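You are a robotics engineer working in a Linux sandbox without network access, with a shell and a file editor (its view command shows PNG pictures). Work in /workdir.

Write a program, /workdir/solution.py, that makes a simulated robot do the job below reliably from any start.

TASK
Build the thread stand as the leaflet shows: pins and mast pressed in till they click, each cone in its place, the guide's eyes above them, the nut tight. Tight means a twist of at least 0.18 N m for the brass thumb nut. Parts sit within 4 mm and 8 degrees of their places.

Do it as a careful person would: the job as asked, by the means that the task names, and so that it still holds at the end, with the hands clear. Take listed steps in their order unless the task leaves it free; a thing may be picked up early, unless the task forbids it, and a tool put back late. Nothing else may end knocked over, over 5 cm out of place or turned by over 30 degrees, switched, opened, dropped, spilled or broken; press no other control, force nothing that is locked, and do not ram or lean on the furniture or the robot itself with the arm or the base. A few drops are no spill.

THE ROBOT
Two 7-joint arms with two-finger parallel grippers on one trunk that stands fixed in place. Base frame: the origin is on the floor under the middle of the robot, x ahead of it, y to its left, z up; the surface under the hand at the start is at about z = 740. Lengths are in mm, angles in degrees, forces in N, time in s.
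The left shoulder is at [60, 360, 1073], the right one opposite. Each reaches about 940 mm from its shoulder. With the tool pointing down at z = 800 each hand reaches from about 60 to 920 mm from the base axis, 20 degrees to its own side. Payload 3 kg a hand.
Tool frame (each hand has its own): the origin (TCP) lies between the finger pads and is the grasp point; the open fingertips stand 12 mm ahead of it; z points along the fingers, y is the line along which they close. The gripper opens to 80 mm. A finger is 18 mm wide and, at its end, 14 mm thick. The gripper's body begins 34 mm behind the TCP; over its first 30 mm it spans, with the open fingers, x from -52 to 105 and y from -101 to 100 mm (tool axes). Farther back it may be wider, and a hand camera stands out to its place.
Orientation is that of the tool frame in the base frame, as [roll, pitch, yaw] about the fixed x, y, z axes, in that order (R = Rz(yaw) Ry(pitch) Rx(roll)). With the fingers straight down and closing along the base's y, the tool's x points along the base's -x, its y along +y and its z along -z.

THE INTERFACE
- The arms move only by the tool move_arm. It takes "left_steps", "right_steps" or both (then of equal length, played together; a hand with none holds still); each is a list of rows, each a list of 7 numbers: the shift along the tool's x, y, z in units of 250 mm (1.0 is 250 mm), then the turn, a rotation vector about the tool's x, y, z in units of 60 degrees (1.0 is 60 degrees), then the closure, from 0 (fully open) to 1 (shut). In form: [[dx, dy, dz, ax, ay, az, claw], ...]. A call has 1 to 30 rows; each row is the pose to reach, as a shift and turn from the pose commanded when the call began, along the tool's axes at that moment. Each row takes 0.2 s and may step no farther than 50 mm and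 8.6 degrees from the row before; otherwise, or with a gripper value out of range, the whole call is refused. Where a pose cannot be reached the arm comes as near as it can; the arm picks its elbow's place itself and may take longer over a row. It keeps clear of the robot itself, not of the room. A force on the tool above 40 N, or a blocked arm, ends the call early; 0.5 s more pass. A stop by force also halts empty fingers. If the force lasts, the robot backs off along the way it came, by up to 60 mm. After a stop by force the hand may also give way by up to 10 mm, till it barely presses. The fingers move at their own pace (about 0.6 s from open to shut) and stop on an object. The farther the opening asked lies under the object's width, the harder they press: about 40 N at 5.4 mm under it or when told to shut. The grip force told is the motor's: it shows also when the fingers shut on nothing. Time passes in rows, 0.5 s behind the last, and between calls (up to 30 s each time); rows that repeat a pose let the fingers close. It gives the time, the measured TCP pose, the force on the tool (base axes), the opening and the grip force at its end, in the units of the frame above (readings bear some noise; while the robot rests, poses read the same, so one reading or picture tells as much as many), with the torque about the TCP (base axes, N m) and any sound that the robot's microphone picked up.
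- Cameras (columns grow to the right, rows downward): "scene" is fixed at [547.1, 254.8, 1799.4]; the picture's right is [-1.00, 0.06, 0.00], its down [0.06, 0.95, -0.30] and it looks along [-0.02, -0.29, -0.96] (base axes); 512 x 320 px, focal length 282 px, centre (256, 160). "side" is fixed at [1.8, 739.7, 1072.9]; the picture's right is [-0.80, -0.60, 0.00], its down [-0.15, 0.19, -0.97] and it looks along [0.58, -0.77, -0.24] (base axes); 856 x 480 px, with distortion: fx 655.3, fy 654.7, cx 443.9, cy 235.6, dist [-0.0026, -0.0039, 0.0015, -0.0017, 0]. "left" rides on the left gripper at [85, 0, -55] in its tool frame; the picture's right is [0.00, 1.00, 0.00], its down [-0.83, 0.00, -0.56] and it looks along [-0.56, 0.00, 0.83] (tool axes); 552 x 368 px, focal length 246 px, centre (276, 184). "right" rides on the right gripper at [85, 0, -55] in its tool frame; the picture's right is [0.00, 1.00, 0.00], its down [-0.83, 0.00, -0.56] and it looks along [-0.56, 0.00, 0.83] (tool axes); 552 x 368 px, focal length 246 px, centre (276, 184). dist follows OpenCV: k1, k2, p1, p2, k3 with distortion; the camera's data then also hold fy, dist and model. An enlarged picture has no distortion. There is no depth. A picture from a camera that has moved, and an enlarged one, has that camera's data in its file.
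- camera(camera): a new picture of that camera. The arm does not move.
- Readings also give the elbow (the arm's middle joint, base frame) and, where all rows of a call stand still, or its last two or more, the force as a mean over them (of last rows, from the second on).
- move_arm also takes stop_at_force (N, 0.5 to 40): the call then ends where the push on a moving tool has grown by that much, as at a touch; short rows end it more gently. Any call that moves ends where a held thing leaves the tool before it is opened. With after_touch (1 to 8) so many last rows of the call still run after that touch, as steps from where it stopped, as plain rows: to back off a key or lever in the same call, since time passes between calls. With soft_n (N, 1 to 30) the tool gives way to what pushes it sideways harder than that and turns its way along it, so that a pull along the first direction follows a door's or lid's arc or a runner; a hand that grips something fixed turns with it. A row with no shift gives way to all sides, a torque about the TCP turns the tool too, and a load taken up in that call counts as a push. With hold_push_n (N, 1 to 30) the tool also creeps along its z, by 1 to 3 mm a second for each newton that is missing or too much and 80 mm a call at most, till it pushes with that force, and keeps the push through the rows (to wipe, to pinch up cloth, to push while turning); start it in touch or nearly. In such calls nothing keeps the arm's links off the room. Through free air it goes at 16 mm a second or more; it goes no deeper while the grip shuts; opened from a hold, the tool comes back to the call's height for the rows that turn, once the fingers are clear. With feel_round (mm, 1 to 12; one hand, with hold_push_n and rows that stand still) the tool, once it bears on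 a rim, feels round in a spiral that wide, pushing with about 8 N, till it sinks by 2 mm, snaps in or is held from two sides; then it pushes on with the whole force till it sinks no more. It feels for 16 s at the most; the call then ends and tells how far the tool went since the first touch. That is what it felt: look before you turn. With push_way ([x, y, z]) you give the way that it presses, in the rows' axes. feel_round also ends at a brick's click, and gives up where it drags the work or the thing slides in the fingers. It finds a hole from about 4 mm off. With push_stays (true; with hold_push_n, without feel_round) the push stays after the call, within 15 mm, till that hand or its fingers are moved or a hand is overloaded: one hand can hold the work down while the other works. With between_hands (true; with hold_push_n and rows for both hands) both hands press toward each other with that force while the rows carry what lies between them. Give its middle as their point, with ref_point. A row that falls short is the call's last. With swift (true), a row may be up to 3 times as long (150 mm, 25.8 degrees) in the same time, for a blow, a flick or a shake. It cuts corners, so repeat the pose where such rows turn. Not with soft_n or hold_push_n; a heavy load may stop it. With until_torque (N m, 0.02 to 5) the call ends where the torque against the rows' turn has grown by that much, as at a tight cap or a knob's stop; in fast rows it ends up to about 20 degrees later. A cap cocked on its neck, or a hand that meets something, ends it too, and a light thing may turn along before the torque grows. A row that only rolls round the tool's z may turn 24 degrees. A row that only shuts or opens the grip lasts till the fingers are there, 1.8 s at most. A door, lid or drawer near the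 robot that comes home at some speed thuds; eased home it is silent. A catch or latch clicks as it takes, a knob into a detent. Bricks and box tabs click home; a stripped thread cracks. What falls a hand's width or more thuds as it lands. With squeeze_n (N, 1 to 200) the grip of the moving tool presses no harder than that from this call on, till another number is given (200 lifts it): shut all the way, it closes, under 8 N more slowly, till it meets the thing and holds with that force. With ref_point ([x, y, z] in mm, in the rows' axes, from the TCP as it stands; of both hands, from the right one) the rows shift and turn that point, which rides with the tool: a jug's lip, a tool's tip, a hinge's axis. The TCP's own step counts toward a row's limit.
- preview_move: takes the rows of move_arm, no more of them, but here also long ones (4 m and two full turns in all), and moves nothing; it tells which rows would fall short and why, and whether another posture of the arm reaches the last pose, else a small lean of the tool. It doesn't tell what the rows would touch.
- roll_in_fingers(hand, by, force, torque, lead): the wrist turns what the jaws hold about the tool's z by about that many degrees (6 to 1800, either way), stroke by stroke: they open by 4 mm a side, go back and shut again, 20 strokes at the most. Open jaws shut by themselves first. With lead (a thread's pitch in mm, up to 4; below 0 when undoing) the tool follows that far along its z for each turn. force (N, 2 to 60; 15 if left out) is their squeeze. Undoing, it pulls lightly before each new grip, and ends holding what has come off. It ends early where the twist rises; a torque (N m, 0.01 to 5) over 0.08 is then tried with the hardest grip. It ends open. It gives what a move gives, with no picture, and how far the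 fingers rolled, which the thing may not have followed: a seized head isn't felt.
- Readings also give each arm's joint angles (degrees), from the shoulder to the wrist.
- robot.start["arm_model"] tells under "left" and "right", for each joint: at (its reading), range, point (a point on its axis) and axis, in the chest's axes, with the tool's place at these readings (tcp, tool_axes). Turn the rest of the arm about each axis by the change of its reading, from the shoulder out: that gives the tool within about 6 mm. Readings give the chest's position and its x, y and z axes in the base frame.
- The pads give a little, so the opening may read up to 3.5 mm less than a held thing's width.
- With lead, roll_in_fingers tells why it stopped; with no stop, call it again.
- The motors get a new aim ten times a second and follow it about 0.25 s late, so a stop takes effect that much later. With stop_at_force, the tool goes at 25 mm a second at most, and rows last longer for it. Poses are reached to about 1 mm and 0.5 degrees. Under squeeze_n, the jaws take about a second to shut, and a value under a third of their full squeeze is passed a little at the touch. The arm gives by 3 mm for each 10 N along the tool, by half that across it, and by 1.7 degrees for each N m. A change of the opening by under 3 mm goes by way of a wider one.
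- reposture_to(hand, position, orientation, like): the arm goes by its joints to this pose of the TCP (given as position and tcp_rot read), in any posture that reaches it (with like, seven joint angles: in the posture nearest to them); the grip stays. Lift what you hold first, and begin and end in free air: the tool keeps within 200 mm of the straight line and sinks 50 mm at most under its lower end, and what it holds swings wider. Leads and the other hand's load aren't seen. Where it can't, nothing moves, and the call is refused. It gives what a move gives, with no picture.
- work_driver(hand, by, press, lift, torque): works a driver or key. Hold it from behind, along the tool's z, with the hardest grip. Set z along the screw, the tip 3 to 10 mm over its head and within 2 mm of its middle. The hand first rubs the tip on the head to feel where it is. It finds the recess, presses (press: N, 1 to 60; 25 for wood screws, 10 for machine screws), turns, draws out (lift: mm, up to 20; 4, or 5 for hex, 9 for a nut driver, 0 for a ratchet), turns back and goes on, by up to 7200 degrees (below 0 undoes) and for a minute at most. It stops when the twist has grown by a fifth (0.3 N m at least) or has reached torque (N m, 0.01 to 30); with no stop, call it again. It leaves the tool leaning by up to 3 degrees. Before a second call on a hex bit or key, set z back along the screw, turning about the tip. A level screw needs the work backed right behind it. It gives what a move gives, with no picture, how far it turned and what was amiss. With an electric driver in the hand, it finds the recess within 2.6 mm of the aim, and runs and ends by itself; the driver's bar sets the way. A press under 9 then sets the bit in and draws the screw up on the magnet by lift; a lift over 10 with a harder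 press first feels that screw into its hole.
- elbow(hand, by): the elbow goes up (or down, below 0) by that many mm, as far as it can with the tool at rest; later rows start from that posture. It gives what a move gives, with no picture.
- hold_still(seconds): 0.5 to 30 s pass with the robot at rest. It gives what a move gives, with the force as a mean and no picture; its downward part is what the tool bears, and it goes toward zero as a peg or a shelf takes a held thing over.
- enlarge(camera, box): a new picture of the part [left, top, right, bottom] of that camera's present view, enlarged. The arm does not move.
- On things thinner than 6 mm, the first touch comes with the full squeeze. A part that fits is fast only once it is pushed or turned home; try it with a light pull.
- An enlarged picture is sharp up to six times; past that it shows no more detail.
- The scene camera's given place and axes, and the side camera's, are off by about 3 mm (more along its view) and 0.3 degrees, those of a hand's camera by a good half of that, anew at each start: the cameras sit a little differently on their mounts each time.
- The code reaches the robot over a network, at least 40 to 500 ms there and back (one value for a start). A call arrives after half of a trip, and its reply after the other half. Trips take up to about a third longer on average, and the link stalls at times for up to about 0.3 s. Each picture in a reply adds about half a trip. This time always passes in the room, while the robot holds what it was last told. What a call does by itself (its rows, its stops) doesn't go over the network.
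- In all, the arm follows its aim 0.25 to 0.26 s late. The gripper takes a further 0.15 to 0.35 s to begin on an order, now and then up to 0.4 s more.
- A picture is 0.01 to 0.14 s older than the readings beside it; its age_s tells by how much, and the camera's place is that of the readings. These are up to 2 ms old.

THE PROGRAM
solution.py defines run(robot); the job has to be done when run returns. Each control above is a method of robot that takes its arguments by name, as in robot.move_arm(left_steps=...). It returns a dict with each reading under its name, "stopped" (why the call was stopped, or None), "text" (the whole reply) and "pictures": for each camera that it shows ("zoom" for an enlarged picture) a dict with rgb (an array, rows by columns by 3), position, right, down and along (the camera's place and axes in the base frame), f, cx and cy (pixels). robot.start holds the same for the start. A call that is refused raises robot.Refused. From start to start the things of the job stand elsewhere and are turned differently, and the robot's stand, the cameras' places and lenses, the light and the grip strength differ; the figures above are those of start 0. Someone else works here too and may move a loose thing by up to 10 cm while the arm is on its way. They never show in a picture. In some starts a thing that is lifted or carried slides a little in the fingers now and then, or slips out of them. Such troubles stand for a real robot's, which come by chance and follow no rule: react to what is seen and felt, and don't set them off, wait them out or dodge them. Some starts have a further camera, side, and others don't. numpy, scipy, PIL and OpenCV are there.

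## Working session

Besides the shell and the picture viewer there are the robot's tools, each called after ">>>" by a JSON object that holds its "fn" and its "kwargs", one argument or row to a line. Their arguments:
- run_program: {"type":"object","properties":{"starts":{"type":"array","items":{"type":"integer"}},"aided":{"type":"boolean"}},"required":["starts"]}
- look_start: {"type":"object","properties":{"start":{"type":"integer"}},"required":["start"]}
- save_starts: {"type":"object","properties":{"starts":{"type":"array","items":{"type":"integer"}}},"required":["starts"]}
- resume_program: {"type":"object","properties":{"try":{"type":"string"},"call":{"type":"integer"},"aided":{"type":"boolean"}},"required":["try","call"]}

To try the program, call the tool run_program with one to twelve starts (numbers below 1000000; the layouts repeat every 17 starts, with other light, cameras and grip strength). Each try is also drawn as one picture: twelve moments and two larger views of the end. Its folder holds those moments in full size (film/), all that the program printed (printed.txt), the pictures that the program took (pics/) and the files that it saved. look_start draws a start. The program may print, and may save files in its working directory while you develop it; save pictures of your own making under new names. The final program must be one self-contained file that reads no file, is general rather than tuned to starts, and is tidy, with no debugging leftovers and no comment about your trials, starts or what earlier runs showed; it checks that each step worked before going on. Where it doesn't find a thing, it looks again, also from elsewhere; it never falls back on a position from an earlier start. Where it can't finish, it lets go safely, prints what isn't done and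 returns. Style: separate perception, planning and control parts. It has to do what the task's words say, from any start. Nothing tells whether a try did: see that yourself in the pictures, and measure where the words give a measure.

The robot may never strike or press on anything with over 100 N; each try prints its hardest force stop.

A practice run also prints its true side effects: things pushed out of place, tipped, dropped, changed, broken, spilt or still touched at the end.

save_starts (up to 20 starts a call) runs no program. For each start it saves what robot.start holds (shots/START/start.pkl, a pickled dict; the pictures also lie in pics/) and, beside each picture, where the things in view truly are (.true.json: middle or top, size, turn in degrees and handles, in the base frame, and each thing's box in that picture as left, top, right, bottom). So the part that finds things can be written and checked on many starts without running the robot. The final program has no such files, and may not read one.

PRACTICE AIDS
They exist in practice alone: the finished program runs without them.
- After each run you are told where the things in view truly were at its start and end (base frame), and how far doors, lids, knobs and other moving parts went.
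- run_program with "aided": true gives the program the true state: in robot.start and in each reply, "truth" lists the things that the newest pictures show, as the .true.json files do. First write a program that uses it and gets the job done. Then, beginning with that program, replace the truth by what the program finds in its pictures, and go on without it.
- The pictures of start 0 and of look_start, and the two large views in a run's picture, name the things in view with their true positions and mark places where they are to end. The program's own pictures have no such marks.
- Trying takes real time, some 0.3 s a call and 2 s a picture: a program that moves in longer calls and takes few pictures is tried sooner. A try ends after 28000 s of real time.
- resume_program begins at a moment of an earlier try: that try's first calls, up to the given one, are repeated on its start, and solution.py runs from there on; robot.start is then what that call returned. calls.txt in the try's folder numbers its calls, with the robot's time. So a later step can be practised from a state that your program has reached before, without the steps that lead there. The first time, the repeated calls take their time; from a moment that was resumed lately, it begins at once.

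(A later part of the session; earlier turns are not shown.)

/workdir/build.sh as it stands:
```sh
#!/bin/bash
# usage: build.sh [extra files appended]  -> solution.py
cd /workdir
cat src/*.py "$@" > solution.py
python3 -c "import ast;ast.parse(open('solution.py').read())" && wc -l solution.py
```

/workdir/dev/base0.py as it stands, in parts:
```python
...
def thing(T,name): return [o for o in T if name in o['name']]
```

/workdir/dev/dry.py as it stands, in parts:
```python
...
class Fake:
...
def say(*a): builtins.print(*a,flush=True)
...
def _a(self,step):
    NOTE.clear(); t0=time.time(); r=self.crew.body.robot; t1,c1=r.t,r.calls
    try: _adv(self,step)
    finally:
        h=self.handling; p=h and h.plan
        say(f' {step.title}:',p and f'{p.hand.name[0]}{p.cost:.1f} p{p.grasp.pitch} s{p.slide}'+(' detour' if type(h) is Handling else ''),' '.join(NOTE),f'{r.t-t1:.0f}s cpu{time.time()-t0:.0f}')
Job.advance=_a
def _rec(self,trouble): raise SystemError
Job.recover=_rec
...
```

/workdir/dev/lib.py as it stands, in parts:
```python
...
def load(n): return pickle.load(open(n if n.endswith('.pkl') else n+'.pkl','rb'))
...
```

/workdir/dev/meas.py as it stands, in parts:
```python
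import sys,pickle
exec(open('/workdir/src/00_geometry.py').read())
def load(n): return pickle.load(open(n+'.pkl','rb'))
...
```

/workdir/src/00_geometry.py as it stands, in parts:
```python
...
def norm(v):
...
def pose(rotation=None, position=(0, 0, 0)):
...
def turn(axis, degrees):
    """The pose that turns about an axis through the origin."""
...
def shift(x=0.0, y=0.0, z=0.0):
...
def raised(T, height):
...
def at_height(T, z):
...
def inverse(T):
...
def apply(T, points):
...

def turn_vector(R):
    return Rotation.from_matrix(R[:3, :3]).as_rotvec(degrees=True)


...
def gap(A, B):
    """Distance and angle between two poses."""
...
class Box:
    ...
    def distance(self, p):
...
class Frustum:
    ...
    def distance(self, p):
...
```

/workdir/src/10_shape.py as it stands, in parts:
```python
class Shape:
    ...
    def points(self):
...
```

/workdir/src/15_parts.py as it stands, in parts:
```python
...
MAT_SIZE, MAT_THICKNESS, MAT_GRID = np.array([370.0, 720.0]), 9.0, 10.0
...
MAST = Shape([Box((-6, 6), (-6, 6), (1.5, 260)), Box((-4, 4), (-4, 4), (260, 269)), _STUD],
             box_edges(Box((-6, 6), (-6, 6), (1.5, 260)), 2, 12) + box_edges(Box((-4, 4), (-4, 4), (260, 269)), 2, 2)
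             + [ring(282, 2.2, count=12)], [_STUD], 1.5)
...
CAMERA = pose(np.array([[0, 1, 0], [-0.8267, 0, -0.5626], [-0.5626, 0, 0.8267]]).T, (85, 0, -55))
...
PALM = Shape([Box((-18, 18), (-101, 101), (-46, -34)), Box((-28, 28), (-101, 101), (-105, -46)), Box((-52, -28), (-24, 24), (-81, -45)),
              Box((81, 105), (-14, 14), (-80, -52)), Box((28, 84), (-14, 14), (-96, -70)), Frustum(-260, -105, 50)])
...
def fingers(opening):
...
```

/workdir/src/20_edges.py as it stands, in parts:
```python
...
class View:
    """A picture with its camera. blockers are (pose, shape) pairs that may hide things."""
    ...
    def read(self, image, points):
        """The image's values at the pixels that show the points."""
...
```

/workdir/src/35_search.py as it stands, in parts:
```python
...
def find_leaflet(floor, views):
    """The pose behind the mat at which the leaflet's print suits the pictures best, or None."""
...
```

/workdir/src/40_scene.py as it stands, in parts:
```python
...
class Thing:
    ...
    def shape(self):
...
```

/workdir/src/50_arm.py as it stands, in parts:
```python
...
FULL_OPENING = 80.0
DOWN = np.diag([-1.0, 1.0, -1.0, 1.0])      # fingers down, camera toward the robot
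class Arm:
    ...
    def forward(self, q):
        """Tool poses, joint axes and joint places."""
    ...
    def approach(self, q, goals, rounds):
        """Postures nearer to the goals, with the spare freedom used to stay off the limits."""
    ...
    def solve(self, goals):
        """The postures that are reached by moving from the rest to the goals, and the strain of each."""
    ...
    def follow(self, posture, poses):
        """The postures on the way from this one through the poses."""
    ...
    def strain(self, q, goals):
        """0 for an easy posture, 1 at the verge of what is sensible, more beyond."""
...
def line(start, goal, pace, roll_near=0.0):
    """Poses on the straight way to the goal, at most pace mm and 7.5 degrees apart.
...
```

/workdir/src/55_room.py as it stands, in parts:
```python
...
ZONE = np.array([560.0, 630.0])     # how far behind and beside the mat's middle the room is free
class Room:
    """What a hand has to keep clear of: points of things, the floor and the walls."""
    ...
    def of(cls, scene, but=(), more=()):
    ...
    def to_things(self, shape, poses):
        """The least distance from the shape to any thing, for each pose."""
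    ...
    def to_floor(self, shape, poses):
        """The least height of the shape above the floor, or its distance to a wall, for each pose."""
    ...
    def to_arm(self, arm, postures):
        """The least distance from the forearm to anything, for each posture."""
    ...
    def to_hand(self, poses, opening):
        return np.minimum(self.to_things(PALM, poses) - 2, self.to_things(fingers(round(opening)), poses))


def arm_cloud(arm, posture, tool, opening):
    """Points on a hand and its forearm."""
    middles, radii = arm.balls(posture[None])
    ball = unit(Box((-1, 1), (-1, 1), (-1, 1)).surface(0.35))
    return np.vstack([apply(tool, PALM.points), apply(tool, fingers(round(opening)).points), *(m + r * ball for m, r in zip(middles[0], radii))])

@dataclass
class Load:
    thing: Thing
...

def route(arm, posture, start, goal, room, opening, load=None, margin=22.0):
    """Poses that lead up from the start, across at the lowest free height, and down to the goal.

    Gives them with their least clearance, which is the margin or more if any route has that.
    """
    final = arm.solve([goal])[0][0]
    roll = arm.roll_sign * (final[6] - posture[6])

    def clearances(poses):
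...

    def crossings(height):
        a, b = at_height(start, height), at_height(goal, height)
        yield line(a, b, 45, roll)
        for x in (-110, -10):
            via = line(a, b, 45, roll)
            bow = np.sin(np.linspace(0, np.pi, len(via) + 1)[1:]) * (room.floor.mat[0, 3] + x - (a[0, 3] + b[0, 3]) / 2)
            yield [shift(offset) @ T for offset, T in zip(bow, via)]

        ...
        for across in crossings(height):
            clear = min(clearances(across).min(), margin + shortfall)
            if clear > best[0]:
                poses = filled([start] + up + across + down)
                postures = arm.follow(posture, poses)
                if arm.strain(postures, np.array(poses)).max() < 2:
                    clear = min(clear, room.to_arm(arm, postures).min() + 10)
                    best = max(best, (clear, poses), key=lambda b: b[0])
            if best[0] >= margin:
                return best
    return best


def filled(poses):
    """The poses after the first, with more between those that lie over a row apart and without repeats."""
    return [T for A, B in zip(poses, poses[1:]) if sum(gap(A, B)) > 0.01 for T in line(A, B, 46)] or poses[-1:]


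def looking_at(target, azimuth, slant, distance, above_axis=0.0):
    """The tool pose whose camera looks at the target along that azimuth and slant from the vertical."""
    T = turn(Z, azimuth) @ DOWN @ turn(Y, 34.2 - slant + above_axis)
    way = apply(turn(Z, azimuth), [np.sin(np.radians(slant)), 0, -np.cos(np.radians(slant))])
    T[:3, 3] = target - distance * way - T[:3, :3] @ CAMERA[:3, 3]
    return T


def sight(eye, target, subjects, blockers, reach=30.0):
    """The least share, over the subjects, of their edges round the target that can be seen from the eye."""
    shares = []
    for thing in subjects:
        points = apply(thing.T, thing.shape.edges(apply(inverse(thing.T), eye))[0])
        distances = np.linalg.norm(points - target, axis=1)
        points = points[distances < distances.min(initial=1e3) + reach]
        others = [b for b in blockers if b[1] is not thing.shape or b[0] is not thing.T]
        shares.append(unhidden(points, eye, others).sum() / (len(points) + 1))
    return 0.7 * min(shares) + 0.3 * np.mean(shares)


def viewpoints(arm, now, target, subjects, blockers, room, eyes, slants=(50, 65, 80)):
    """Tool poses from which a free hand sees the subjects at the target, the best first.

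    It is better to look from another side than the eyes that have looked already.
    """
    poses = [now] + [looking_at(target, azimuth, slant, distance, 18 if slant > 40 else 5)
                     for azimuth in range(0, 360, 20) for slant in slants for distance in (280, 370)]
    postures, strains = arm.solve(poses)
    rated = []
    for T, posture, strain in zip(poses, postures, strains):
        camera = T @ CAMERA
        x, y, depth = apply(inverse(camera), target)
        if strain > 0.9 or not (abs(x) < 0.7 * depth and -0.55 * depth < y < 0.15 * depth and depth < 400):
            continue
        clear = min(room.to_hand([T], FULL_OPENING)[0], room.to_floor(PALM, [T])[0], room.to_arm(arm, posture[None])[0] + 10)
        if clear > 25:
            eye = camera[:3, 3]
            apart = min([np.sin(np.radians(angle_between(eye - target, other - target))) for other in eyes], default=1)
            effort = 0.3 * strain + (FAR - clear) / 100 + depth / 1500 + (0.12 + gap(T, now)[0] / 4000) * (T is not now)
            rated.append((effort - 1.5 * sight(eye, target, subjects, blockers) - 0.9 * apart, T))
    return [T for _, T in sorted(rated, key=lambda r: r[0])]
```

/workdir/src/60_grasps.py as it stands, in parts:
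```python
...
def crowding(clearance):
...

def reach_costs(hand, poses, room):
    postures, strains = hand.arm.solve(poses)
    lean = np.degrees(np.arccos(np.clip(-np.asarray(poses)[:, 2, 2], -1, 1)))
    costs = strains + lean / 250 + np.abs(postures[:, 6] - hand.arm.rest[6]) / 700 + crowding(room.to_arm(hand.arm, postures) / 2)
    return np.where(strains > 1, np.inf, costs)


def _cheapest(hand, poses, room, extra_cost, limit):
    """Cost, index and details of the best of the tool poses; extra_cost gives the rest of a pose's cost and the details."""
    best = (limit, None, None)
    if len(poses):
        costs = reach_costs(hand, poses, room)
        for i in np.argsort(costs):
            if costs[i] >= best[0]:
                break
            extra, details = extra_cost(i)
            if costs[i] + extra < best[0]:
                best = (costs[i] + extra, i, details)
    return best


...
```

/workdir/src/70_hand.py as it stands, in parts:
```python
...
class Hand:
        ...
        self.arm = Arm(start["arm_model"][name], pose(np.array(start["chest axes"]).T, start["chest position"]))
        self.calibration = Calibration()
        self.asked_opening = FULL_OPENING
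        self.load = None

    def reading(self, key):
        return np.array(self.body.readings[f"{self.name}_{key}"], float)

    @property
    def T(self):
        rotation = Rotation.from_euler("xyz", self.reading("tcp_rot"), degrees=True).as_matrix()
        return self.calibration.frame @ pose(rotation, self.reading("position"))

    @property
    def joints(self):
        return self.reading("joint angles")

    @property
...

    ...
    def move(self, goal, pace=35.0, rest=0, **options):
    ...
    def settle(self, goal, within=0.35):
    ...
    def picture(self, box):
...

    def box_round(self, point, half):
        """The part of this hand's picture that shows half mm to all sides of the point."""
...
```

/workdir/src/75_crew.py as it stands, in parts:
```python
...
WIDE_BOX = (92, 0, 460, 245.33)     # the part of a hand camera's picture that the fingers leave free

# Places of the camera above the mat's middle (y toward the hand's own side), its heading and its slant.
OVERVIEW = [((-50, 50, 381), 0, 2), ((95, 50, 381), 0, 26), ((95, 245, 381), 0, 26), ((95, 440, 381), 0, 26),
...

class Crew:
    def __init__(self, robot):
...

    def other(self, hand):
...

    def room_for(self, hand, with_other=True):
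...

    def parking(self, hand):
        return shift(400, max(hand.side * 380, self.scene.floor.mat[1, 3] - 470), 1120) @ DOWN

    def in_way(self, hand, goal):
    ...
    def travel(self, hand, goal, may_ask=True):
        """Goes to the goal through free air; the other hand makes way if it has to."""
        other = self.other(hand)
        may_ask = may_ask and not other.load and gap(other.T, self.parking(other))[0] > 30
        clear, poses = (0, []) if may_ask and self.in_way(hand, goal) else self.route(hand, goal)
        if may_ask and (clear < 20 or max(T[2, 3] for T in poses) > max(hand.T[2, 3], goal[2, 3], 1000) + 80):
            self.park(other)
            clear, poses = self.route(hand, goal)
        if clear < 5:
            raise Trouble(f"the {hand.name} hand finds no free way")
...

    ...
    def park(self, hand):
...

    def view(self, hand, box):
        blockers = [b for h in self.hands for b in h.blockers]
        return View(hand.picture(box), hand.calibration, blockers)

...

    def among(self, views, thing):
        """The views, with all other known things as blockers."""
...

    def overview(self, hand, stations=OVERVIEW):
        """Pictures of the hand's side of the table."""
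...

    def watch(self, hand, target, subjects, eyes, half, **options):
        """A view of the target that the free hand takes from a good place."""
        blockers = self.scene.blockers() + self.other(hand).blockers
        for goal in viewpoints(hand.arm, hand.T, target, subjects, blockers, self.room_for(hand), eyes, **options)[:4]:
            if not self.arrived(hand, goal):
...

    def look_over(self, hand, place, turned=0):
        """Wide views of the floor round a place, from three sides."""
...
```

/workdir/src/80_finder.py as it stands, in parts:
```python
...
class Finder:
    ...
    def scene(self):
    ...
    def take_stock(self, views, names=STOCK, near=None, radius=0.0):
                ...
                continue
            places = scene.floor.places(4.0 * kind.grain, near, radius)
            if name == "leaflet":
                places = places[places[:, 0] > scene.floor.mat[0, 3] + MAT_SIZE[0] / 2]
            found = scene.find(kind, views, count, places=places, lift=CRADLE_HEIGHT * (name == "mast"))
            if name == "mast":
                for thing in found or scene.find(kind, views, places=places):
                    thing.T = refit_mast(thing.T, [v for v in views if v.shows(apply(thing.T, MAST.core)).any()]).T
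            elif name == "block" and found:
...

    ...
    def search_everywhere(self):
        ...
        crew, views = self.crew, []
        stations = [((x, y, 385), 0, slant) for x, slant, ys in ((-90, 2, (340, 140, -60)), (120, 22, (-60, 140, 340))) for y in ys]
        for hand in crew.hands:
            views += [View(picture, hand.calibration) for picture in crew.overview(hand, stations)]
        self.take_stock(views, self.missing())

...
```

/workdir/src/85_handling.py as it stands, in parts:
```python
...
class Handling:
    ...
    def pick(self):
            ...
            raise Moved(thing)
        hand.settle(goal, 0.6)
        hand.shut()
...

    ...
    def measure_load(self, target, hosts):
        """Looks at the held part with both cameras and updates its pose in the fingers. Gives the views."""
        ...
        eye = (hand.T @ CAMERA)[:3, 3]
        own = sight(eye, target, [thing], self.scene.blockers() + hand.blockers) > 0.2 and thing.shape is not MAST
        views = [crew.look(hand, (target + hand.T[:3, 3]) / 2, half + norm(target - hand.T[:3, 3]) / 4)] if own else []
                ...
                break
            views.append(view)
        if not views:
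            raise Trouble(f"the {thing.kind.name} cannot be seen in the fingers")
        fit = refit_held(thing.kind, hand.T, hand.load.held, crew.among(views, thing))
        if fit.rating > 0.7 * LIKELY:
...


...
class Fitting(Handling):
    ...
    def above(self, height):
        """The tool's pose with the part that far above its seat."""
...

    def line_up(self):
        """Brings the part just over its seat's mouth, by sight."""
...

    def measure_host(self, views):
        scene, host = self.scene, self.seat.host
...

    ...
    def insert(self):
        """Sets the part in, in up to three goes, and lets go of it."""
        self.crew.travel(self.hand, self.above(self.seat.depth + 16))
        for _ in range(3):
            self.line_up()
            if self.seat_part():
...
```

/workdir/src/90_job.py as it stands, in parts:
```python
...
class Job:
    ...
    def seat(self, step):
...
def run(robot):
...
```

```bash
cd /workdir; export OMP_NUM_THREADS=1 OPENBLAS_NUM_THREADS=1; python3 - <<'E'
p='src/55_room.py'; s=open(p).read()
s=s.replace('''def sight(eye,''','''def station(arm, room, target, azimuth, slant, distance):
    """A free pose within reach from which the camera looks at the target about that way, or None."""
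    changes = sorted(((more, turned, share) for more in (0, 7, 14, 21, -10) for turned in (0, 20, -20, 40, -40) for share in (1, 0.88, 1.15)),
                     key=lambda c: abs(c[0]) + abs(c[1]) / 2 + 70 * abs(c[2] - 1))
    poses = [looking_at(target, azimuth + turned, slant + more, distance * share) for more, turned, share in changes]
    postures, strains = arm.solve(poses)
    return next((T for T, posture, strain in zip(poses, postures, strains) if strain < 0.9 and room.to_all(arm, posture, T) > 25), None)


def sight(eye,''')
s=s.replace('''        return np.minimum(self.to_things(PALM, poses) - 2, self.to_things(fingers(round(opening)), poses))
''','''        return np.minimum(self.to_things(PALM, poses) - 2, self.to_things(fingers(round(opening)), poses))

    def to_all(self, arm, posture, T):
        """The least distance of the open hand and its forearm to anything."""
        return min(self.to_hand([T], FULL_OPENING)[0], self.to_floor(PALM, [T])[0], self.to_floor(fingers(FULL_OPENING), [T])[0],
                   self.to_arm(arm, posture[None])[0] + 10)
''')
s=s.replace('''clear = min(room.to_hand([T], FULL_OPENING)[0], room.to_floor(PALM, [T])[0], room.to_arm(arm, posture[None])[0] + 10)''','''clear = room.to_all(arm, posture, T)''')
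open(p,'w').write(s)
p='src/75_crew.py'; s=open(p).read()
a=s.index('# Places of the camera'); b=s.index('class Crew')
s=s[:a]+'''# Where the camera looks, from the mat's middle with y toward the hand's own side; its heading, slant and distance.
OVERVIEW = [((-37, 50), 0, 2, 381), ((281, 50), 0, 26, 424), ((281, 245), 0, 26, 424), ((281, 440), 0, 26, 424),
            ((-37, 440), 0, 2, 381), ((-37, 245), 0, 2, 381), ((204, 366), 80, 45, 440), ((-35, 125), -90, 14, 310),
            ((15, 106), -165, 9, 335)]
SECOND_OVERVIEW = [((x, y), 0, slant, 400) for x, slant, ys in ((-80, 2, (340, 140, -60)), (260, 22, (-60, 140, 340))) for y in ys]


'''+s[b:]
a=s.index('    def overview('); b=s.index('    def watch(')
s=s[:a]+'''    def tour(self, hand, looks):
        """Wide pictures, one for each look that the hand can reach: a target, an azimuth, a slant and a distance."""
        pictures = []
        for look in looks:
            goal = station(hand.arm, self.room_for(hand, with_other=False), *look)
            if goal is not None:
                self.travel(hand, goal)
                pictures.append(hand.picture(WIDE_BOX))
        return pictures

    def overview(self, hand, looks=OVERVIEW):
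        """Pictures of the hand's side of the table."""
        self.park(self.other(hand))
        middle, side = self.scene.floor.mat[:3, 3], hand.side
        return self.tour(hand, [(middle + [x, side * y, 0], side * azimuth, *rest) for (x, y), azimuth, *rest in looks])

'''+s[b:]
a=s.index('    def look_over(')
s=s[:a]+'''    def look_over(self, hand, place):
        """Wide views of the floor round a place, from three sides."""
        return [View(picture, hand.calibration) for picture in self.tour(hand, [(place, azimuth, 18, 370) for azimuth in (-70, 0, 70)])]
'''
s=s.replace('''        blockers = [b for h in self.hands for b in h.blockers]
        return View(hand.picture(box), hand.calibration, blockers)''','''        return View(hand.picture(box), hand.calibration, hand.in_own_view + self.other(hand).blockers)''')
open(p,'w').write(s)
p='src/70_hand.py'; s=open(p).read()
s=s.replace('''    @property
    def blockers(self):
        return [(self.T, PALM), (self.T, fingers(round(self.opening)))]
''','''    @property
    def in_own_view(self):
        return [(self.T, fingers(round(self.opening)))]

    @property
    def blockers(self):
        return [(self.T, PALM)] + self.in_own_view
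''')
open(p,'w').write(s)
p='src/85_handling.py'; s=open(p).read()
s=s.replace("self.scene.blockers() + hand.blockers)","self.scene.blockers() + hand.in_own_view)")
open(p,'w').write(s)
p='src/80_finder.py'; s=open(p).read()
s=s.replace('''        stations = [((x, y, 385), 0, slant) for x, slant, ys in ((-90, 2, (340, 140, -60)), (120, 22, (-60, 140, 340))) for y in ys]
''','').replace("crew.overview(hand, stations)","crew.overview(hand, SECOND_OVERVIEW)")
s=s.replace('''            places = scene.floor.places(4.0 * kind.grain, near, radius)
            if name == "leaflet":
                places = places[places[:, 0] > scene.floor.mat[0, 3] + MAT_SIZE[0] / 2]
''','''            if name == "leaflet":
                T = find_leaflet(scene.floor, views)
                scene.things += [] if T is None else [Thing(kind, T)]
                continue
            places = scene.floor.places(4.0 * kind.grain, near, radius)
''')
open(p,'w').write(s)
E
python3 dev/dry.py -s 0 1 6 10 14 12 9; python3 dev/dry.py 0
```

```text
== layout 0
   t 128 calls 70 pics 30
== layout 1
   t 128 calls 70 pics 30
== layout 6
   t 128 calls 70 pics 30
== layout 10
   t 131 calls 70 pics 30
== layout 14
   t 129 calls 70 pics 30
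== layout 12
   t 130 calls 70 pics 30
== layout 9
   t 130 calls 70 pics 30
== layout 0
 left pin: l0.2 p0 s0 L84 H80@0 B238 V98/98 37s cpu1
 middle pin: l0.2 p0 s0 L84 H80@0 B233 V98/84 29s cpu1
 right pin: l0.0 p0 s0 L84 H80@0 B145 V98/62 28s cpu1
 left disc: r1.0 p40 s0  5s cpu11
  PRINT the right hand finds no free way; trying again
   t 182 calls 97 pics 30
```

```bash
cd /workdir; export OMP_NUM_THREADS=1 OPENBLAS_NUM_THREADS=1; cat > /tmp/d1.py <<'E'
import sys; sys.argv=['x']
exec(open('/workdir/dev/dry.py').read())
_vp=viewpoints
def viewpoints(arm,now,target,subjects,blockers,room,eyes,slants=(50,65,80)):
    r=_vp(arm,now,target,subjects,blockers,room,eyes,slants); say('viewpoints',len(r),target)
    for sl in slants:
        poses=[looking_at(target,az,sl,280,18) for az in range(0,360,20)]; Q,S=arm.solve(poses)
        say(sl,'strain',S.round(1)); say('  clear',np.array([room.to_all(arm,q,T) for q,T in zip(Q,poses)]).round())
        say('  floor',room.to_floor(PALM,poses).round()[0],poses[0][:3,3],poses[0][:3,2],apply(inverse(poses[0]@CAMERA),target))
    raise SystemError
N=0
try: run(Fake(0))
except SystemError: pass
E
python3 /tmp/d1.py
```

```text
viewpoints 0 [550.97  30.38 786.43]
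50 strain [0.  0.  0.  0.  0.  0.  0.  0.  0.  0.1 0.3 0.3 0.6 1.1 2.1 1.  0.4 0. ]
  clear [-48. -28.  -3. -11.  -8. -12.   8.   3. -23. -50. -75. -76. -78. -73. -68. -50. -71. -47.]
  floor 193.0 [419.31  30.38 908.19] [-0.04  0.   -1.  ] [  0.    86.35 266.34]
65 strain [0.4 0.8 1.  0.8 0.3 0.  0.  0.  0.4 1.2 2.3 2.4 2.3 1.1 2.1 1.3 1.1 0.5]
  clear [ -8.  33.  20.  12.  14.  13.  37.  38.  26. -21. -77. -67. -71. -71. -62. -74. -70. -43.]
  floor 150.0 [392.28  30.38 869.96] [ 0.22  0.   -0.98] [  0.    86.35 266.34]
80 strain [2.1 2.1 1.  1.1 0.6 0.  0.  0.2 1.7 2.7 3.  3.  3.  2.5 2.1 2.1 2.1 2.1]
  clear [ 36.  37.  38.  19.  35.  35.  38.  38.  -2. -11. -58. -72. -73. -64. -69. -72. -29.   8.]
  floor 83.0 [376.07  30.38 826.04] [ 0.47  0.   -0.88] [  0.    86.35 266.34]
 left pin: l0.2 p0 s0 L84 27s cpu2
```

```bash
cd /workdir; export OMP_NUM_THREADS=1 OPENBLAS_NUM_THREADS=1; python3 - <<'E'
p='src/55_room.py'; s=open(p).read()
s=s.replace("above_axis","off_axis")
s=s.replace('''    """The tool pose whose camera looks at the target along that azimuth and slant from the vertical."""''','''    """The tool pose whose camera sees the target along that azimuth and slant from the vertical.

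    The target shows by off_axis from the picture's middle toward the fingers.
    """''')
s=s.replace("for distance in (280, 370)]","for distance in (300, 390, 480)]")
s=s.replace("not (abs(x) < 0.7 * depth and -0.55 * depth < y < 0.15 * depth and depth < 400)","not (abs(x) < (0.7 if y < 0.1 * depth else 0.25) * depth and -0.55 * depth < y < 0.4 * depth and depth < 500)")
open(p,'w').write(s)
E
cat > /tmp/d1.py <<'E'
import sys; sys.argv=['x']
exec(open('/workdir/dev/dry.py').read())
src=open('/workdir/src/55_room.py').read(); a=src.index('def route'); b=src.index('def filled')
_route=route
exec(src[a:b].replace('def route','def route2').replace("            if best[0] >= margin:","            say(height,'ends',ends,'short',round(shortfall,1),'across',clearances(across).min().round(1),'best',round(best[0],1),'strain',arm.strain(postures,np.array(poses)).max().round(1),'arm',room.to_arm(arm,postures).min().round())\n            if best[0] >= margin:"))
def route(*a):
    r=_route(*a)
    if r[0]<5: say(a[2][:3,3],a[3][:3,3],a[3][:3,2]); route2(*a)
    return r
N=0
try: run(Fake(0))
except SystemError: pass
E
python3 /tmp/d1.py | head -30
```

```text
 left pin: l0.2 p0 s0 L84 H80/35@108 B238/134 V98/95 45s cpu2
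 middle pin: l0.2 p0 s0 L84 H80/37@112 B233/123 V98/98 44s cpu1
 right pin: l0.0 p0 s0 L84 H80/37@112 B145/122 V98/98 43s cpu1
 left disc: r1.0 p40 s0 L64 H60/58@94 B138/41 P0/58 V74/62 46s cpu7
 middle disc: l2.0 p46 s18 L51 H53/61@76 B128/0 P0/60 V49/75 63s cpu16
 right disc: l0.8 p40 s0 L64 H60/54@90 B118/46 P0/60 V62/76 64s cpu4
[ 549.12 -131.62  902.07] [ 400.  380. 1120.] [ 0.  0. -1.]
1120.0 ends [22. 22.] short -17.8 across 40.0 best 4.2 strain 0.3 arm 59.0
1120.0 ends [22. 22.] short -17.8 across 40.0 best 4.2 strain 0.3 arm 59.0
1120.0 ends [22. 22.] short -17.8 across 40.0 best 4.2 strain 0.3 arm 59.0
1155.0 ends [22. 22.] short -17.5 across 40.0 best 4.5 strain 0.4 arm 59.0
1155.0 ends [22. 22.] short -17.5 across 40.0 best 4.5 strain 0.4 arm 59.0
1155.0 ends [22. 22.] short -17.5 across 40.0 best 4.5 strain 0.4 arm 59.0
1190.0 ends [22. 22.] short -17.3 across 40.0 best 4.7 strain 0.5 arm 59.0
1190.0 ends [22. 22.] short -17.3 across 40.0 best 4.7 strain 0.5 arm 59.0
1190.0 ends [22. 22.] short -17.3 across 40.0 best 4.7 strain 0.5 arm 59.0
1225.0 ends [22. 22.] short -17.1 across 40.0 best 4.9 strain 0.7 arm 59.0
1225.0 ends [22. 22.] short -17.1 across 40.0 best 4.9 strain 0.7 arm 59.0
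1225.0 ends [22. 22.] short -17.1 across 40.0 best 4.9 strain 0.7 arm 59.0
 left insert: r0.8 p0 s18  0s cpu18
  PRINT the left hand finds no free way; trying again
```

```bash
cd /workdir; export OMP_NUM_THREADS=1 OPENBLAS_NUM_THREADS=1; python3 - <<'E'
p='src/75_crew.py'; s=open(p).read()
s=s.replace('''            self.park(other)
            clear, poses = self.route(hand, goal)
''','''            if self.route(other, self.parking(other))[0] < 12:
                self.park(hand)
            self.park(other)
            clear, poses = self.route(hand, goal)
''')
s=s.replace('''        blockers = self.scene.blockers() + self.other(hand).blockers
        for goal in viewpoints(hand.arm, hand.T, target, subjects, blockers, self.room_for(hand), eyes, **options)[:4]:''','''        other = self.other(hand)
        blockers = self.scene.blockers() + other.blockers
        room = Room.of(self.scene, more=[other.cloud + height * Z for height in (-60, 0, 60)])
        for goal in viewpoints(hand.arm, hand.T, target, subjects, blockers, room, eyes, **options)[:4]:''')
open(p,'w').write(s)

p='src/85_handling.py'; s=open(p).read()
a=s.index('    def line_up(self):'); b=s.index('    def measure_host(')
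s=s[:a]+'''    @property
    def mouth(self):
        """Where the part first meets its host."""
        return apply(self.above(self.seat.depth) @ self.hand.load.held, np.zeros(3))

    def peek(self):
        """A tool pose close over the seat from which the hand's own camera sees the mouth past the part, if there is one."""
        hand, over = self.hand, self.above(self.seat.depth + 16)
        room, mouth = self.crew.room_for(hand, with_other=False), self.mouth
        ways = [apply(turn(Z, angle), [aside, 0, up]) for aside, up in ((0, 0), (0, 15), (0, 30), (25, 10), (45, 10), (35, 35))
                for angle in range(0, 360, 45 if aside else 360)]
        for T in (shift(*way) @ over for way in ways):
            part = T @ hand.load.held
            blockers = self.scene.blockers(but=[self.thing]) + [(part, self.thing.shape), (T, fingers(round(hand.opening)))]
            eye = (T @ CAMERA)[:3, 3]
            if in_picture(T, mouth) and sight(eye, mouth, [self.seat.host], blockers, 8) > 0.75:
                if min(room.to_things(self.thing.shape, [part])[0], room.to_hand([T], hand.opening)[0]) > 11:
                    return T
        return over

    def line_up(self):
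        """Brings the part just over its seat's mouth, by sight."""
        hand, depth, views = self.hand, self.seat.depth, []
        self.crew.travel(hand, self.peek())
        for _ in range(3):
            views += self.measure_load(self.mouth, [self.seat.host])
            self.measure_host(views)
            distance, angle = gap(hand.T, self.above(depth + 9))
            if distance < 3 and angle < 2:
                break
            hand.move(at_height(self.above(depth + 9), max(hand.T[2, 3], self.above(depth + 9)[2, 3])), 12)
            hand.settle(self.above(depth + 9), 1.2)
        hand.move(self.above(depth + 2.5), 4, rest=1)
        hand.settle(self.above(depth + 2.5), 0.5)

'''+s[b:]
s=s.replace('''        self.crew.travel(self.hand, self.above(self.seat.depth + 16))
        for _ in range(3):
            self.line_up()''','''        for _ in range(3):
            self.line_up()''')
s=s.replace('''        own = sight(eye, target, [thing], self.scene.blockers() + hand.in_own_view) > 0.2 and thing.shape is not MAST
        views = [crew.look(hand, (target + hand.T[:3, 3]) / 2, half + norm(target - hand.T[:3, 3]) / 4)] if own else []
''','''        own = in_picture(hand.T, target) and sight(eye, target, [thing], self.scene.blockers() + hand.in_own_view) > 0.2
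        views = [crew.frame(hand, np.vstack([apply(thing.T, thing.shape.points), around(target, 25)]))] if own else []
''')
s=s.replace('''            views.append(view)
        if not views:''','''            views.append(view)
        for view in views:
            view.blockers.append((thing.T, thing.shape))
        if not views:''') if False else s
s=s.replace("hand.settle(goal, 0.6)","hand.settle(goal, 1.0)")
open(p,'w').write(s)

p='src/55_room.py'; s=open(p).read()
s=s.replace('''def sight(eye,''','''def in_picture(tool, point):
    """Whether the hand camera's picture shows the point, well inside and off the fingers' sides."""
    x, y, depth = apply(inverse(tool @ CAMERA), point)
    return abs(x) < (0.7 if y < 0.1 * depth else 0.25) * depth and -0.65 * depth < y < 0.5 * depth


def sight(eye,''')
s=s.replace('''        camera = T @ CAMERA
        x, y, depth = apply(inverse(camera), target)
        if strain > 0.9 or not (abs(x) < (0.7 if y < 0.1 * depth else 0.25) * depth and -0.55 * depth < y < 0.4 * depth and depth < 500):
            continue
''','''        eye = (T @ CAMERA)[:3, 3]
        if strain > 0.9 or not in_picture(T, target) or norm(eye - target) > 500:
            continue
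''').replace('''            eye = camera[:3, 3]
''','').replace("+ depth / 1500 +","+ norm(eye - target) / 1500 +")
open(p,'w').write(s)

p='src/70_hand.py'; s=open(p).read()
a=s.index('    def box_round(')
s=s[:a]+'''    def box_for(self, points):
        """The part of this hand's picture that shows the points."""
        size = np.array([552.0, 368.0])
        q = apply(inverse(self.T @ CAMERA), points)
        u = np.clip(size / 2 + 246 * q[:, :2] / np.maximum(q[:, 2:], 20), 0, size)
        reach = np.clip(0.56 * (np.ptp(u, axis=0) / size).max(), 1 / 12, 0.499) * size
        middle = np.clip((u.min(0) + u.max(0)) / 2, reach, size - reach)
        return [*(middle - reach), *(middle + reach)]
'''
open(p,'w').write(s)
p='src/75_crew.py'; s=open(p).read()
a=s.index('    def view(self'); b=s.index('    def among(')
s=s[:a]+'''    def frame(self, hand, points):
        """A view of these points from where the hand is."""
        return View(hand.picture(hand.box_for(points)), hand.calibration, hand.in_own_view + self.other(hand).blockers)

    def look(self, hand, point, half):
        return self.frame(hand, around(point, half))

'''+s[b:]
open(p,'w').write(s)
p='src/00_geometry.py'; s=open(p).read()
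s=s.replace('''def turn_vector(R):''','''def around(point, reach):
    """Points on all sides of a point."""
    return point + reach * np.vstack([np.eye(3), -np.eye(3)])


def turn_vector(R):''')
open(p,'w').write(s)
E
(python3 dev/dry.py 0 2 > /tmp/o0.txt 2>&1 &  python3 dev/dry.py 1 3 > /tmp/o1.txt 2>&1; wait); cat /tmp/o0.txt /tmp/o1.txt
```

```text
== layout 0
 left pin: l0.2 p0 s0 L84 H92/36@109 B221/154 H92/41@108 B214/154/208/154 V98/94 48s cpu3
 middle pin: l0.2 p0 s0 L84 H92/35@114 B220/139 H92/41@113 B213/139/210/139 V98/98 47s cpu3
 right pin: l0.0 p0 s0 L84 H92/35@114 B123/146 H92/41@113 B116/146/101/146 V98/98 46s cpu2
 left disc: r1.0 p40 s0 L64 H60/51@95 B55/116 P98/72 H60/56@94 B25/116/9/116 P0/72/0/72 V74/62 50s cpu10
 middle disc: l2.0 p46 s18 L51 H53/59@82 B79/0 P87/72 H53/53@79 B62/0/6/0 P0/72/0/72 V49/75 67s cpu19
 right disc: l0.8 p40 s0 L64 H60/57@88 B46/48 P98/72 H60/53@86 B18/48/12/48 P0/72/0/72 V62/73 67s cpu4
 left insert: r0.8 p0 s18  7s cpu16
  PRINT the left hand finds no free way; trying again
   t 415 calls 207 pics 60
== layout 2
 left pin: l0.2 p0 s0 L84 H92/36@94 B124/216 H92/41@93 B117/213/117/213 V98/94 47s cpu2
 middle pin: l0.2 p0 s0 L84 H92/36@116 B119/182 H92/42@115 B112/177/108/177 V98/95 32s cpu2
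 right pin: l0.1 p0 s0 L84 H92/37@100 B207/136 H92/45@99 B200/136/185/136 V98/98 33s cpu1
 left disc: l1.1 p40 s0 L64 H60/59@85 B161/128 P98/72 H60/55@83 B132/128/21/128 P0/72/0/72 V62/76 50s cpu6
 middle disc: l2.1 p46 s18 L55 H53/58@84 B80/15 P86/72 H53/54@81 B149/15/46/15 P0/72/0/72 V49/76 44s cpu9
 right disc: l1.0 p40 s6  7s cpu10
  PRINT the left hand finds no free way; trying again
   t 297 calls 165 pics 53
== layout 1
 left pin: l0.1 p0 s0 L84 H92/37@92 B124/188 H92/45@91 B117/188/117/188 V98/98 48s cpu2
 middle pin: l0.2 p0 s0 L84 H92/36@98 B119/182 H92/44@97 B114/182/110/182 V98/98 35s cpu2
 right pin: l0.1 p0 s0 L84 H92/41@102 B207/173 H92/49@101 B202/173/186/173 V98/98 31s cpu2
 left disc: l1.0 p46 s0 L55 23s cpu8
  PRINT the left hand finds no free way; trying again
   t 220 calls 124 pics 40
== layout 3
 left pin: l0.1 p0 s0 L84 H92/34@116 B78/202 H92/40@115 B70/202/67/202 V98/98 49s cpu2
 middle pin: l0.2 p0 s0 L84 H92/35@121 B119/223 H92/41@120 B112/223/108/223 V98/98 33s cpu2
 right pin: l0.1 p0 s0 L84 H92/35@121 B208/101 H92/42@121 B201/101/188/101 V98/82 31s cpu2
 left disc: l1.0 p46 s0 L55 H53/52@91 B72/121 P97/72 H53/58@88 B61/121/9/95 P0/72/0/72 V49/75 66s cpu7
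 middle disc: l1.6 p40 s12 L64 H60/70@60 B125/13 P98/72 H60/77@69 B82/13/21/0 P0/58/0/72 V62/70 56s cpu9
 right disc: l0.8 p40 s0 L64 H60/60@76 B47/0 P98/72 H60/55@75 B18/0/12/0 P0/72/0/72 V62/60 43s cpu4
 left insert: r0.8 p0 s18 L75 H71/25@115 B40/0 P54/54 H71/36@125 B35/0/12/0 P28/54/24/54 V45/59 42s cpu18
 middle insert: l0.8 p0 s18 L75 H71/25@123 B20/13 P54/56 H71/35@119 B15/13/9/13 P28/56/24/56 V65/52 45s cpu17
 right insert: r0.9 p35 s0 L75 H69/29@90 B36/39 P90/54 H69/36@87 B46/39/5/39 P0/54/0/54 V61/51 57s cpu17
 red cone: l0.0 p0 s0 L118 H110/54@118 B26/90 P52/52 H110/63@119 B15/90/12/90 P0/52/2/52 V118/115 50s cpu4
 yellow cone: l0.1 p0 s0 L118 H110/45@121 B23/8 P52/52 H110/64@134 B17/8/12/0 P0/40/2/52 V118/97 39s cpu5
 blue cone: l0.3 p0 s0 L118 H110/52@91 B102/0 P52/52 H110/64@134 B97/0/88/0 P0/40/2/52 V118/97 53s cpu6
 mast: r0.6 p90 s0  4s cpu2
  PRINT the right hand finds no free way; trying again
   t 650 calls 347 pics 102
```

```bash
cd /workdir; export OMP_NUM_THREADS=1 OPENBLAS_NUM_THREADS=1; python3 - <<'E'
p='dev/dry.py'; s=open(p).read()
s=s.replace("def _rec(self","""_travel=Crew.travel
def _tr(self,hand,goal,**k):
    try: return _travel(self,hand,goal,**k)
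    except Trouble as e:
        if not hasattr(e,'told'):
            e.told=1; o=self.other(hand); room=self.room_for(hand); free=self.room_for(hand,False)
            say('  FAIL',hand.name,k,hand.T[:3,3],hand.T[:3,2],'q',hand.joints.round(),'->',goal[:3,3],goal[:3,2],'q',hand.arm.solve([goal])[0][0].round(),'other',o.T[:3,3],'load',bool(hand.load),'op',hand.opening,hand.asked_opening)
            op=hand.opening if hand.load else max(hand.opening,hand.asked_opening)
            for nm,R in (('all',room),('free',free)):
                say('    ',nm,'route',round(route(hand.arm,hand.joints,hand.T,goal,R,op,hand.load)[0],1),'hand',R.to_hand([hand.T,raised(hand.T,40),raised(hand.T,80),raised(goal,80),raised(goal,40),goal],op).round(),'arm',R.to_arm(hand.arm,np.array([hand.joints,hand.arm.solve([goal])[0][0]])).round())
            pickle.dump(dict(N=N,hand=hand.name,q=hand.joints,T=hand.T,goal=goal,points=room.points,mat=self.scene.floor.mat,op=op,load=hand.load and (hand.load.thing.kind.name,hand.load.held)),open(f'/tmp/fail{N}.pkl','wb'))
        raise
Crew.travel=_tr
def _rec(self""")
s=s.replace("""        say(f' {step.title}:'""","""        if '-q' not in sys.argv or sys.exc_info()[0]: say(f' {step.title}:'""")
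open(p,'w').write(s)
E
(python3 dev/dry.py -q 0 2 > /tmp/o0.txt 2>&1 &  python3 dev/dry.py -q 1 3 > /tmp/o1.txt 2>&1; wait); cat /tmp/o0.txt /tmp/o1.txt
```

```text
== layout 0
  FAIL left {'may_ask': False} [ 549.12 -131.62  902.07] [ 0.45  0.45 -0.77] q [ 51.  41.   4.  86. -46.  69. -57.] -> [ 400.  380. 1120.] [ 0.  0. -1.] q [  1. -40.  -3. 148.  -2.  72.  -1.] other [ 400.01 -380.   1120.  ] load False op 66.9908725916199 66.9908725916199
     all route -6.8 hand [37. 27. -4. 38. 38. 38.] arm [ 56. 497.]
     free route 22.0 hand [37. 38. 38. 38. 38. 38.] arm [261. 497.]
 left insert: r0.8 p0 s18  7s cpu19
  PRINT the left hand finds no free way; trying again
   t 415 calls 207 pics 60
== layout 2
  FAIL left {} [613.57 -20.68 901.45] [ 0.72  0.02 -0.7 ] q [ 32.  27.   4. 113. -90.  27. -63.] -> [498.72 394.46 811.47] [-0.17 -0.62 -0.77] q [-14.  23.  -1. 132.  42.  56.  26.] other [ 400.01 -380.   1120.  ] load False op 66.9908725916199 69.9908725916199
     all route -inf hand [34. 38. 38. 38. 38. 38.] arm [244. 191.]
     free route -inf hand [34. 38. 38. 38. 38. 38.] arm [244. 191.]
 right disc: l1.0 p40 s6  7s cpu11
  PRINT the left hand finds no free way; trying again
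   t 297 calls 165 pics 53
== layout 1
  FAIL left {} [532.35 270.36 820.02] [ 0.36 -0.62 -0.69] q [  0.  18.   4. 141. 102.  36.  29.] -> [588.96  -2.61 908.78] [ 0.46  0.55 -0.69] q [ 38.  32.   8. 102. -56.  67. -51.] other [ 400.01 -380.   1120.  ] load True op 55.99087259161991 0.0
     all route -inf hand [38. 38. 38. 38. 38. 38.] arm [189. 262.]
     free route -inf hand [38. 38. 38. 38. 38. 38.] arm [189. 262.]
 left disc: l1.0 p46 s0 L55 23s cpu14
  PRINT the left hand finds no free way; trying again
   t 220 calls 124 pics 40
== layout 3
  FAIL right {} [669.88  31.92 910.16] [-0.23  0.4  -0.88] q [  17.   44.   13.   81.   22.   60. -105.] -> [378.25 265.45 827.43] [-0.  0. -1.] q [ 49.  46.  17.  89. -16.  47. -18.] other [ 400.  380. 1120.] load False op 38.359512648714116 26.0
     all route -16.2 hand [ 38.  38.  38. -15.  11.  29.] arm [204. 204.]
     free route 22.0 hand [38. 38. 38. 38. 38. 38.] arm [204. 204.]
 mast: r0.6 p90 s0  4s cpu3
  PRINT the right hand finds no free way; trying again
   t 650 calls 347 pics 102
```

```bash
cd /workdir; export OMP_NUM_THREADS=1 OPENBLAS_NUM_THREADS=1; python3 - <<'E'
p='src/55_room.py'; s=open(p).read()
a=s.index('    def crossings(height):'); b=s.index('def filled(')
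s=s[:a]+'''    def crossings(a, b):
        straight = line(a, b, 45, roll)
        yield straight
        ends = arm.approach(np.array([posture, final]), np.array([a, b]), 8)
        by_joints = arm.forward(np.linspace(*ends, len(straight) + 4)[1:-1])[0]
        yield [pose(T[:3, :3], p) for T, p in zip(by_joints, np.linspace(a[:3, 3], b[:3, 3], len(by_joints) + 2)[1:])] + [b]
        yield [*by_joints, b]
        for x in (-110, -10):
            bow = np.sin(np.linspace(0, np.pi, len(straight) + 1)[1:]) * (room.floor.mat[0, 3] + x - (a[0, 3] + b[0, 3]) / 2)
            yield [shift(offset) @ T for offset, T in zip(bow, straight)]

    allowed = np.minimum(clearances([start, goal]) - 3, margin)
    best = (-np.inf, [])
    for height in np.arange(max(min(start[2, 3], goal[2, 3]), lowest), 1290, 35):
        a, b = (at_height(T, max(height, T[2, 3])) for T in (start, goal))
        up, down = line(start, a, 40), line(b, goal, 40)
        shortfall = min((clearances(up) - allowed[0]).min(), (clearances(down) - allowed[1]).min(), 0)
        for across in crossings(a, b):
            clear = min(clearances(across).min(), margin + shortfall)
            if clear > best[0]:
                poses = filled([start] + up + across + down)
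                postures = arm.follow(posture, poses)
                strain = arm.strain(postures, np.array(poses)).max()
                if strain < 2:
                    clear = min(clear, room.to_arm(arm, postures).min() + 10, margin - 20 * (strain - 1.3))
                    best = max(best, (clear, poses), key=lambda b: b[0])
            if best[0] >= margin:
                return best
    return best


'''+s[b:]
s=s.replace("load=None, margin=22.0):","load=None, margin=22.0, lowest=880.0):")
open(p,'w').write(s)
p='src/75_crew.py'; s=open(p).read()
s=s.replace('''    def parking(self, hand):
        return shift(400, max(hand.side * 380, self.scene.floor.mat[1, 3] - 470), 1120) @ DOWN
''','''    def parking(self, hand):
        return parking(hand.side, self.scene.floor)
''')
open(p,'w').write(s)
p='src/55_room.py'; s=open(p).read()
s=s.replace('''@dataclass
class Load:''','''def parking(side, floor):
    """Where the hand of that side (1 is left) waits, out of the other's way."""
    return shift(380, max(side * 540, floor.mat[1, 3] - ZONE[1] + 130), 1120) @ DOWN


@dataclass
class Load:''')
open(p,'w').write(s)
p='src/60_grasps.py'; s=open(p).read()
s=s.replace('''    return np.where(strains > 1, np.inf, costs)
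''','''    beyond = 300 - hand.side * (np.asarray(poses)[:, 1, 3] - 200 * np.asarray(poses)[:, 1, 2].clip(*sorted((0, hand.side))) - parking(-hand.side, room.floor)[1, 3])
    return np.where((strains > 1) | (beyond > 60), np.inf, costs + np.maximum(beyond + 100, 0) / 200)
''')
open(p,'w').write(s)
E
(python3 dev/dry.py -q 0 2 > /tmp/o0.txt 2>&1 &  python3 dev/dry.py -q 1 3 > /tmp/o1.txt 2>&1; wait); cat /tmp/o0.txt /tmp/o1.txt
```

```text
== layout 0
  PRINT The thread stand is built.
   t 824 calls 426 pics 123
== layout 2
 yellow cone: None  0s cpu5
  PRINT the yellow cone is not where it was; trying again
   t 506 calls 284 pics 88
== layout 1
 red cone: None  0s cpu5
  PRINT the red cone is not where it was; trying again
   t 519 calls 280 pics 84
== layout 3
  PRINT The thread stand is built.
   t 775 calls 418 pics 123
```

```bash
cd /workdir; grep -n "beyond" src/60_grasps.py; grep -n "def parking\|def crossings\|def peek\|def find_leaflet\|def station" src/*.py; cat /tmp/o0.txt /tmp/o1.txt; pgrep -fa dry.py
```

```text
108:    beyond = 300 - hand.side * (np.asarray(poses)[:, 1, 3] - 200 * np.asarray(poses)[:, 1, 2].clip(*sorted((0, hand.side))) - parking(-hand.side, room.floor)[1, 3])
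109:    return np.where((strains > 1) | (beyond > 60), np.inf, costs + np.maximum(beyond + 100, 0) / 200)
src/35_search.py:138:def find_leaflet(floor, views):
src/55_room.py:68:def parking(side, floor):
src/55_room.py:92:    def crossings(a, b):
src/55_room.py:139:def station(arm, room, target, azimuth, slant, distance):
src/75_crew.py:33:    def parking(self, hand):
src/85_handling.py:146:    def peek(self):
== layout 0
  PRINT The thread stand is built.
   t 824 calls 426 pics 123
== layout 2
 yellow cone: None  0s cpu5
  PRINT the yellow cone is not where it was; trying again
   t 506 calls 284 pics 88
== layout 1
 red cone: None  0s cpu5
  PRINT the red cone is not where it was; trying again
   t 519 calls 280 pics 84
== layout 3
  PRINT The thread stand is built.
   t 775 calls 418 pics 123
```

```bash
cd /workdir; export OMP_NUM_THREADS=1 OPENBLAS_NUM_THREADS=1; python3 - <<'E'
p='src/60_grasps.py'; s=open(p).read()
a=s.index('def reach_costs('); b=s.index('def _cheapest(')
s=s[:a]+'''def reach_costs(hand, poses, room):
    poses = np.asarray(poses)
    postures, strains = hand.arm.solve(poses)
    lean = np.degrees(np.arccos(np.clip(-poses[:, 2, 2], -1, 1)))
    to_other = hand.side * (poses[:, 1, 3] - 150 * poses[:, 1, 2] - parking(-hand.side, room.floor)[1, 3])
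    costs = (strains + lean / 250 + np.abs(postures[:, 6] - hand.arm.rest[6]) / 700 + np.maximum(400 - to_other, 0) / 200
             + crowding(room.to_arm(hand.arm, postures) / 2))
    return np.where((strains > 1) | (to_other < 240), np.inf, costs)


'''+s[b:]
open(p,'w').write(s)
E
./build.sh dev/debug.py
nohup python3 dev/dry.py -q 4 5 6 7 8 9 10 11 12 13 14 15 16 > /tmp/o2.txt 2>&1 &
```

```text
2329 solution.py
```

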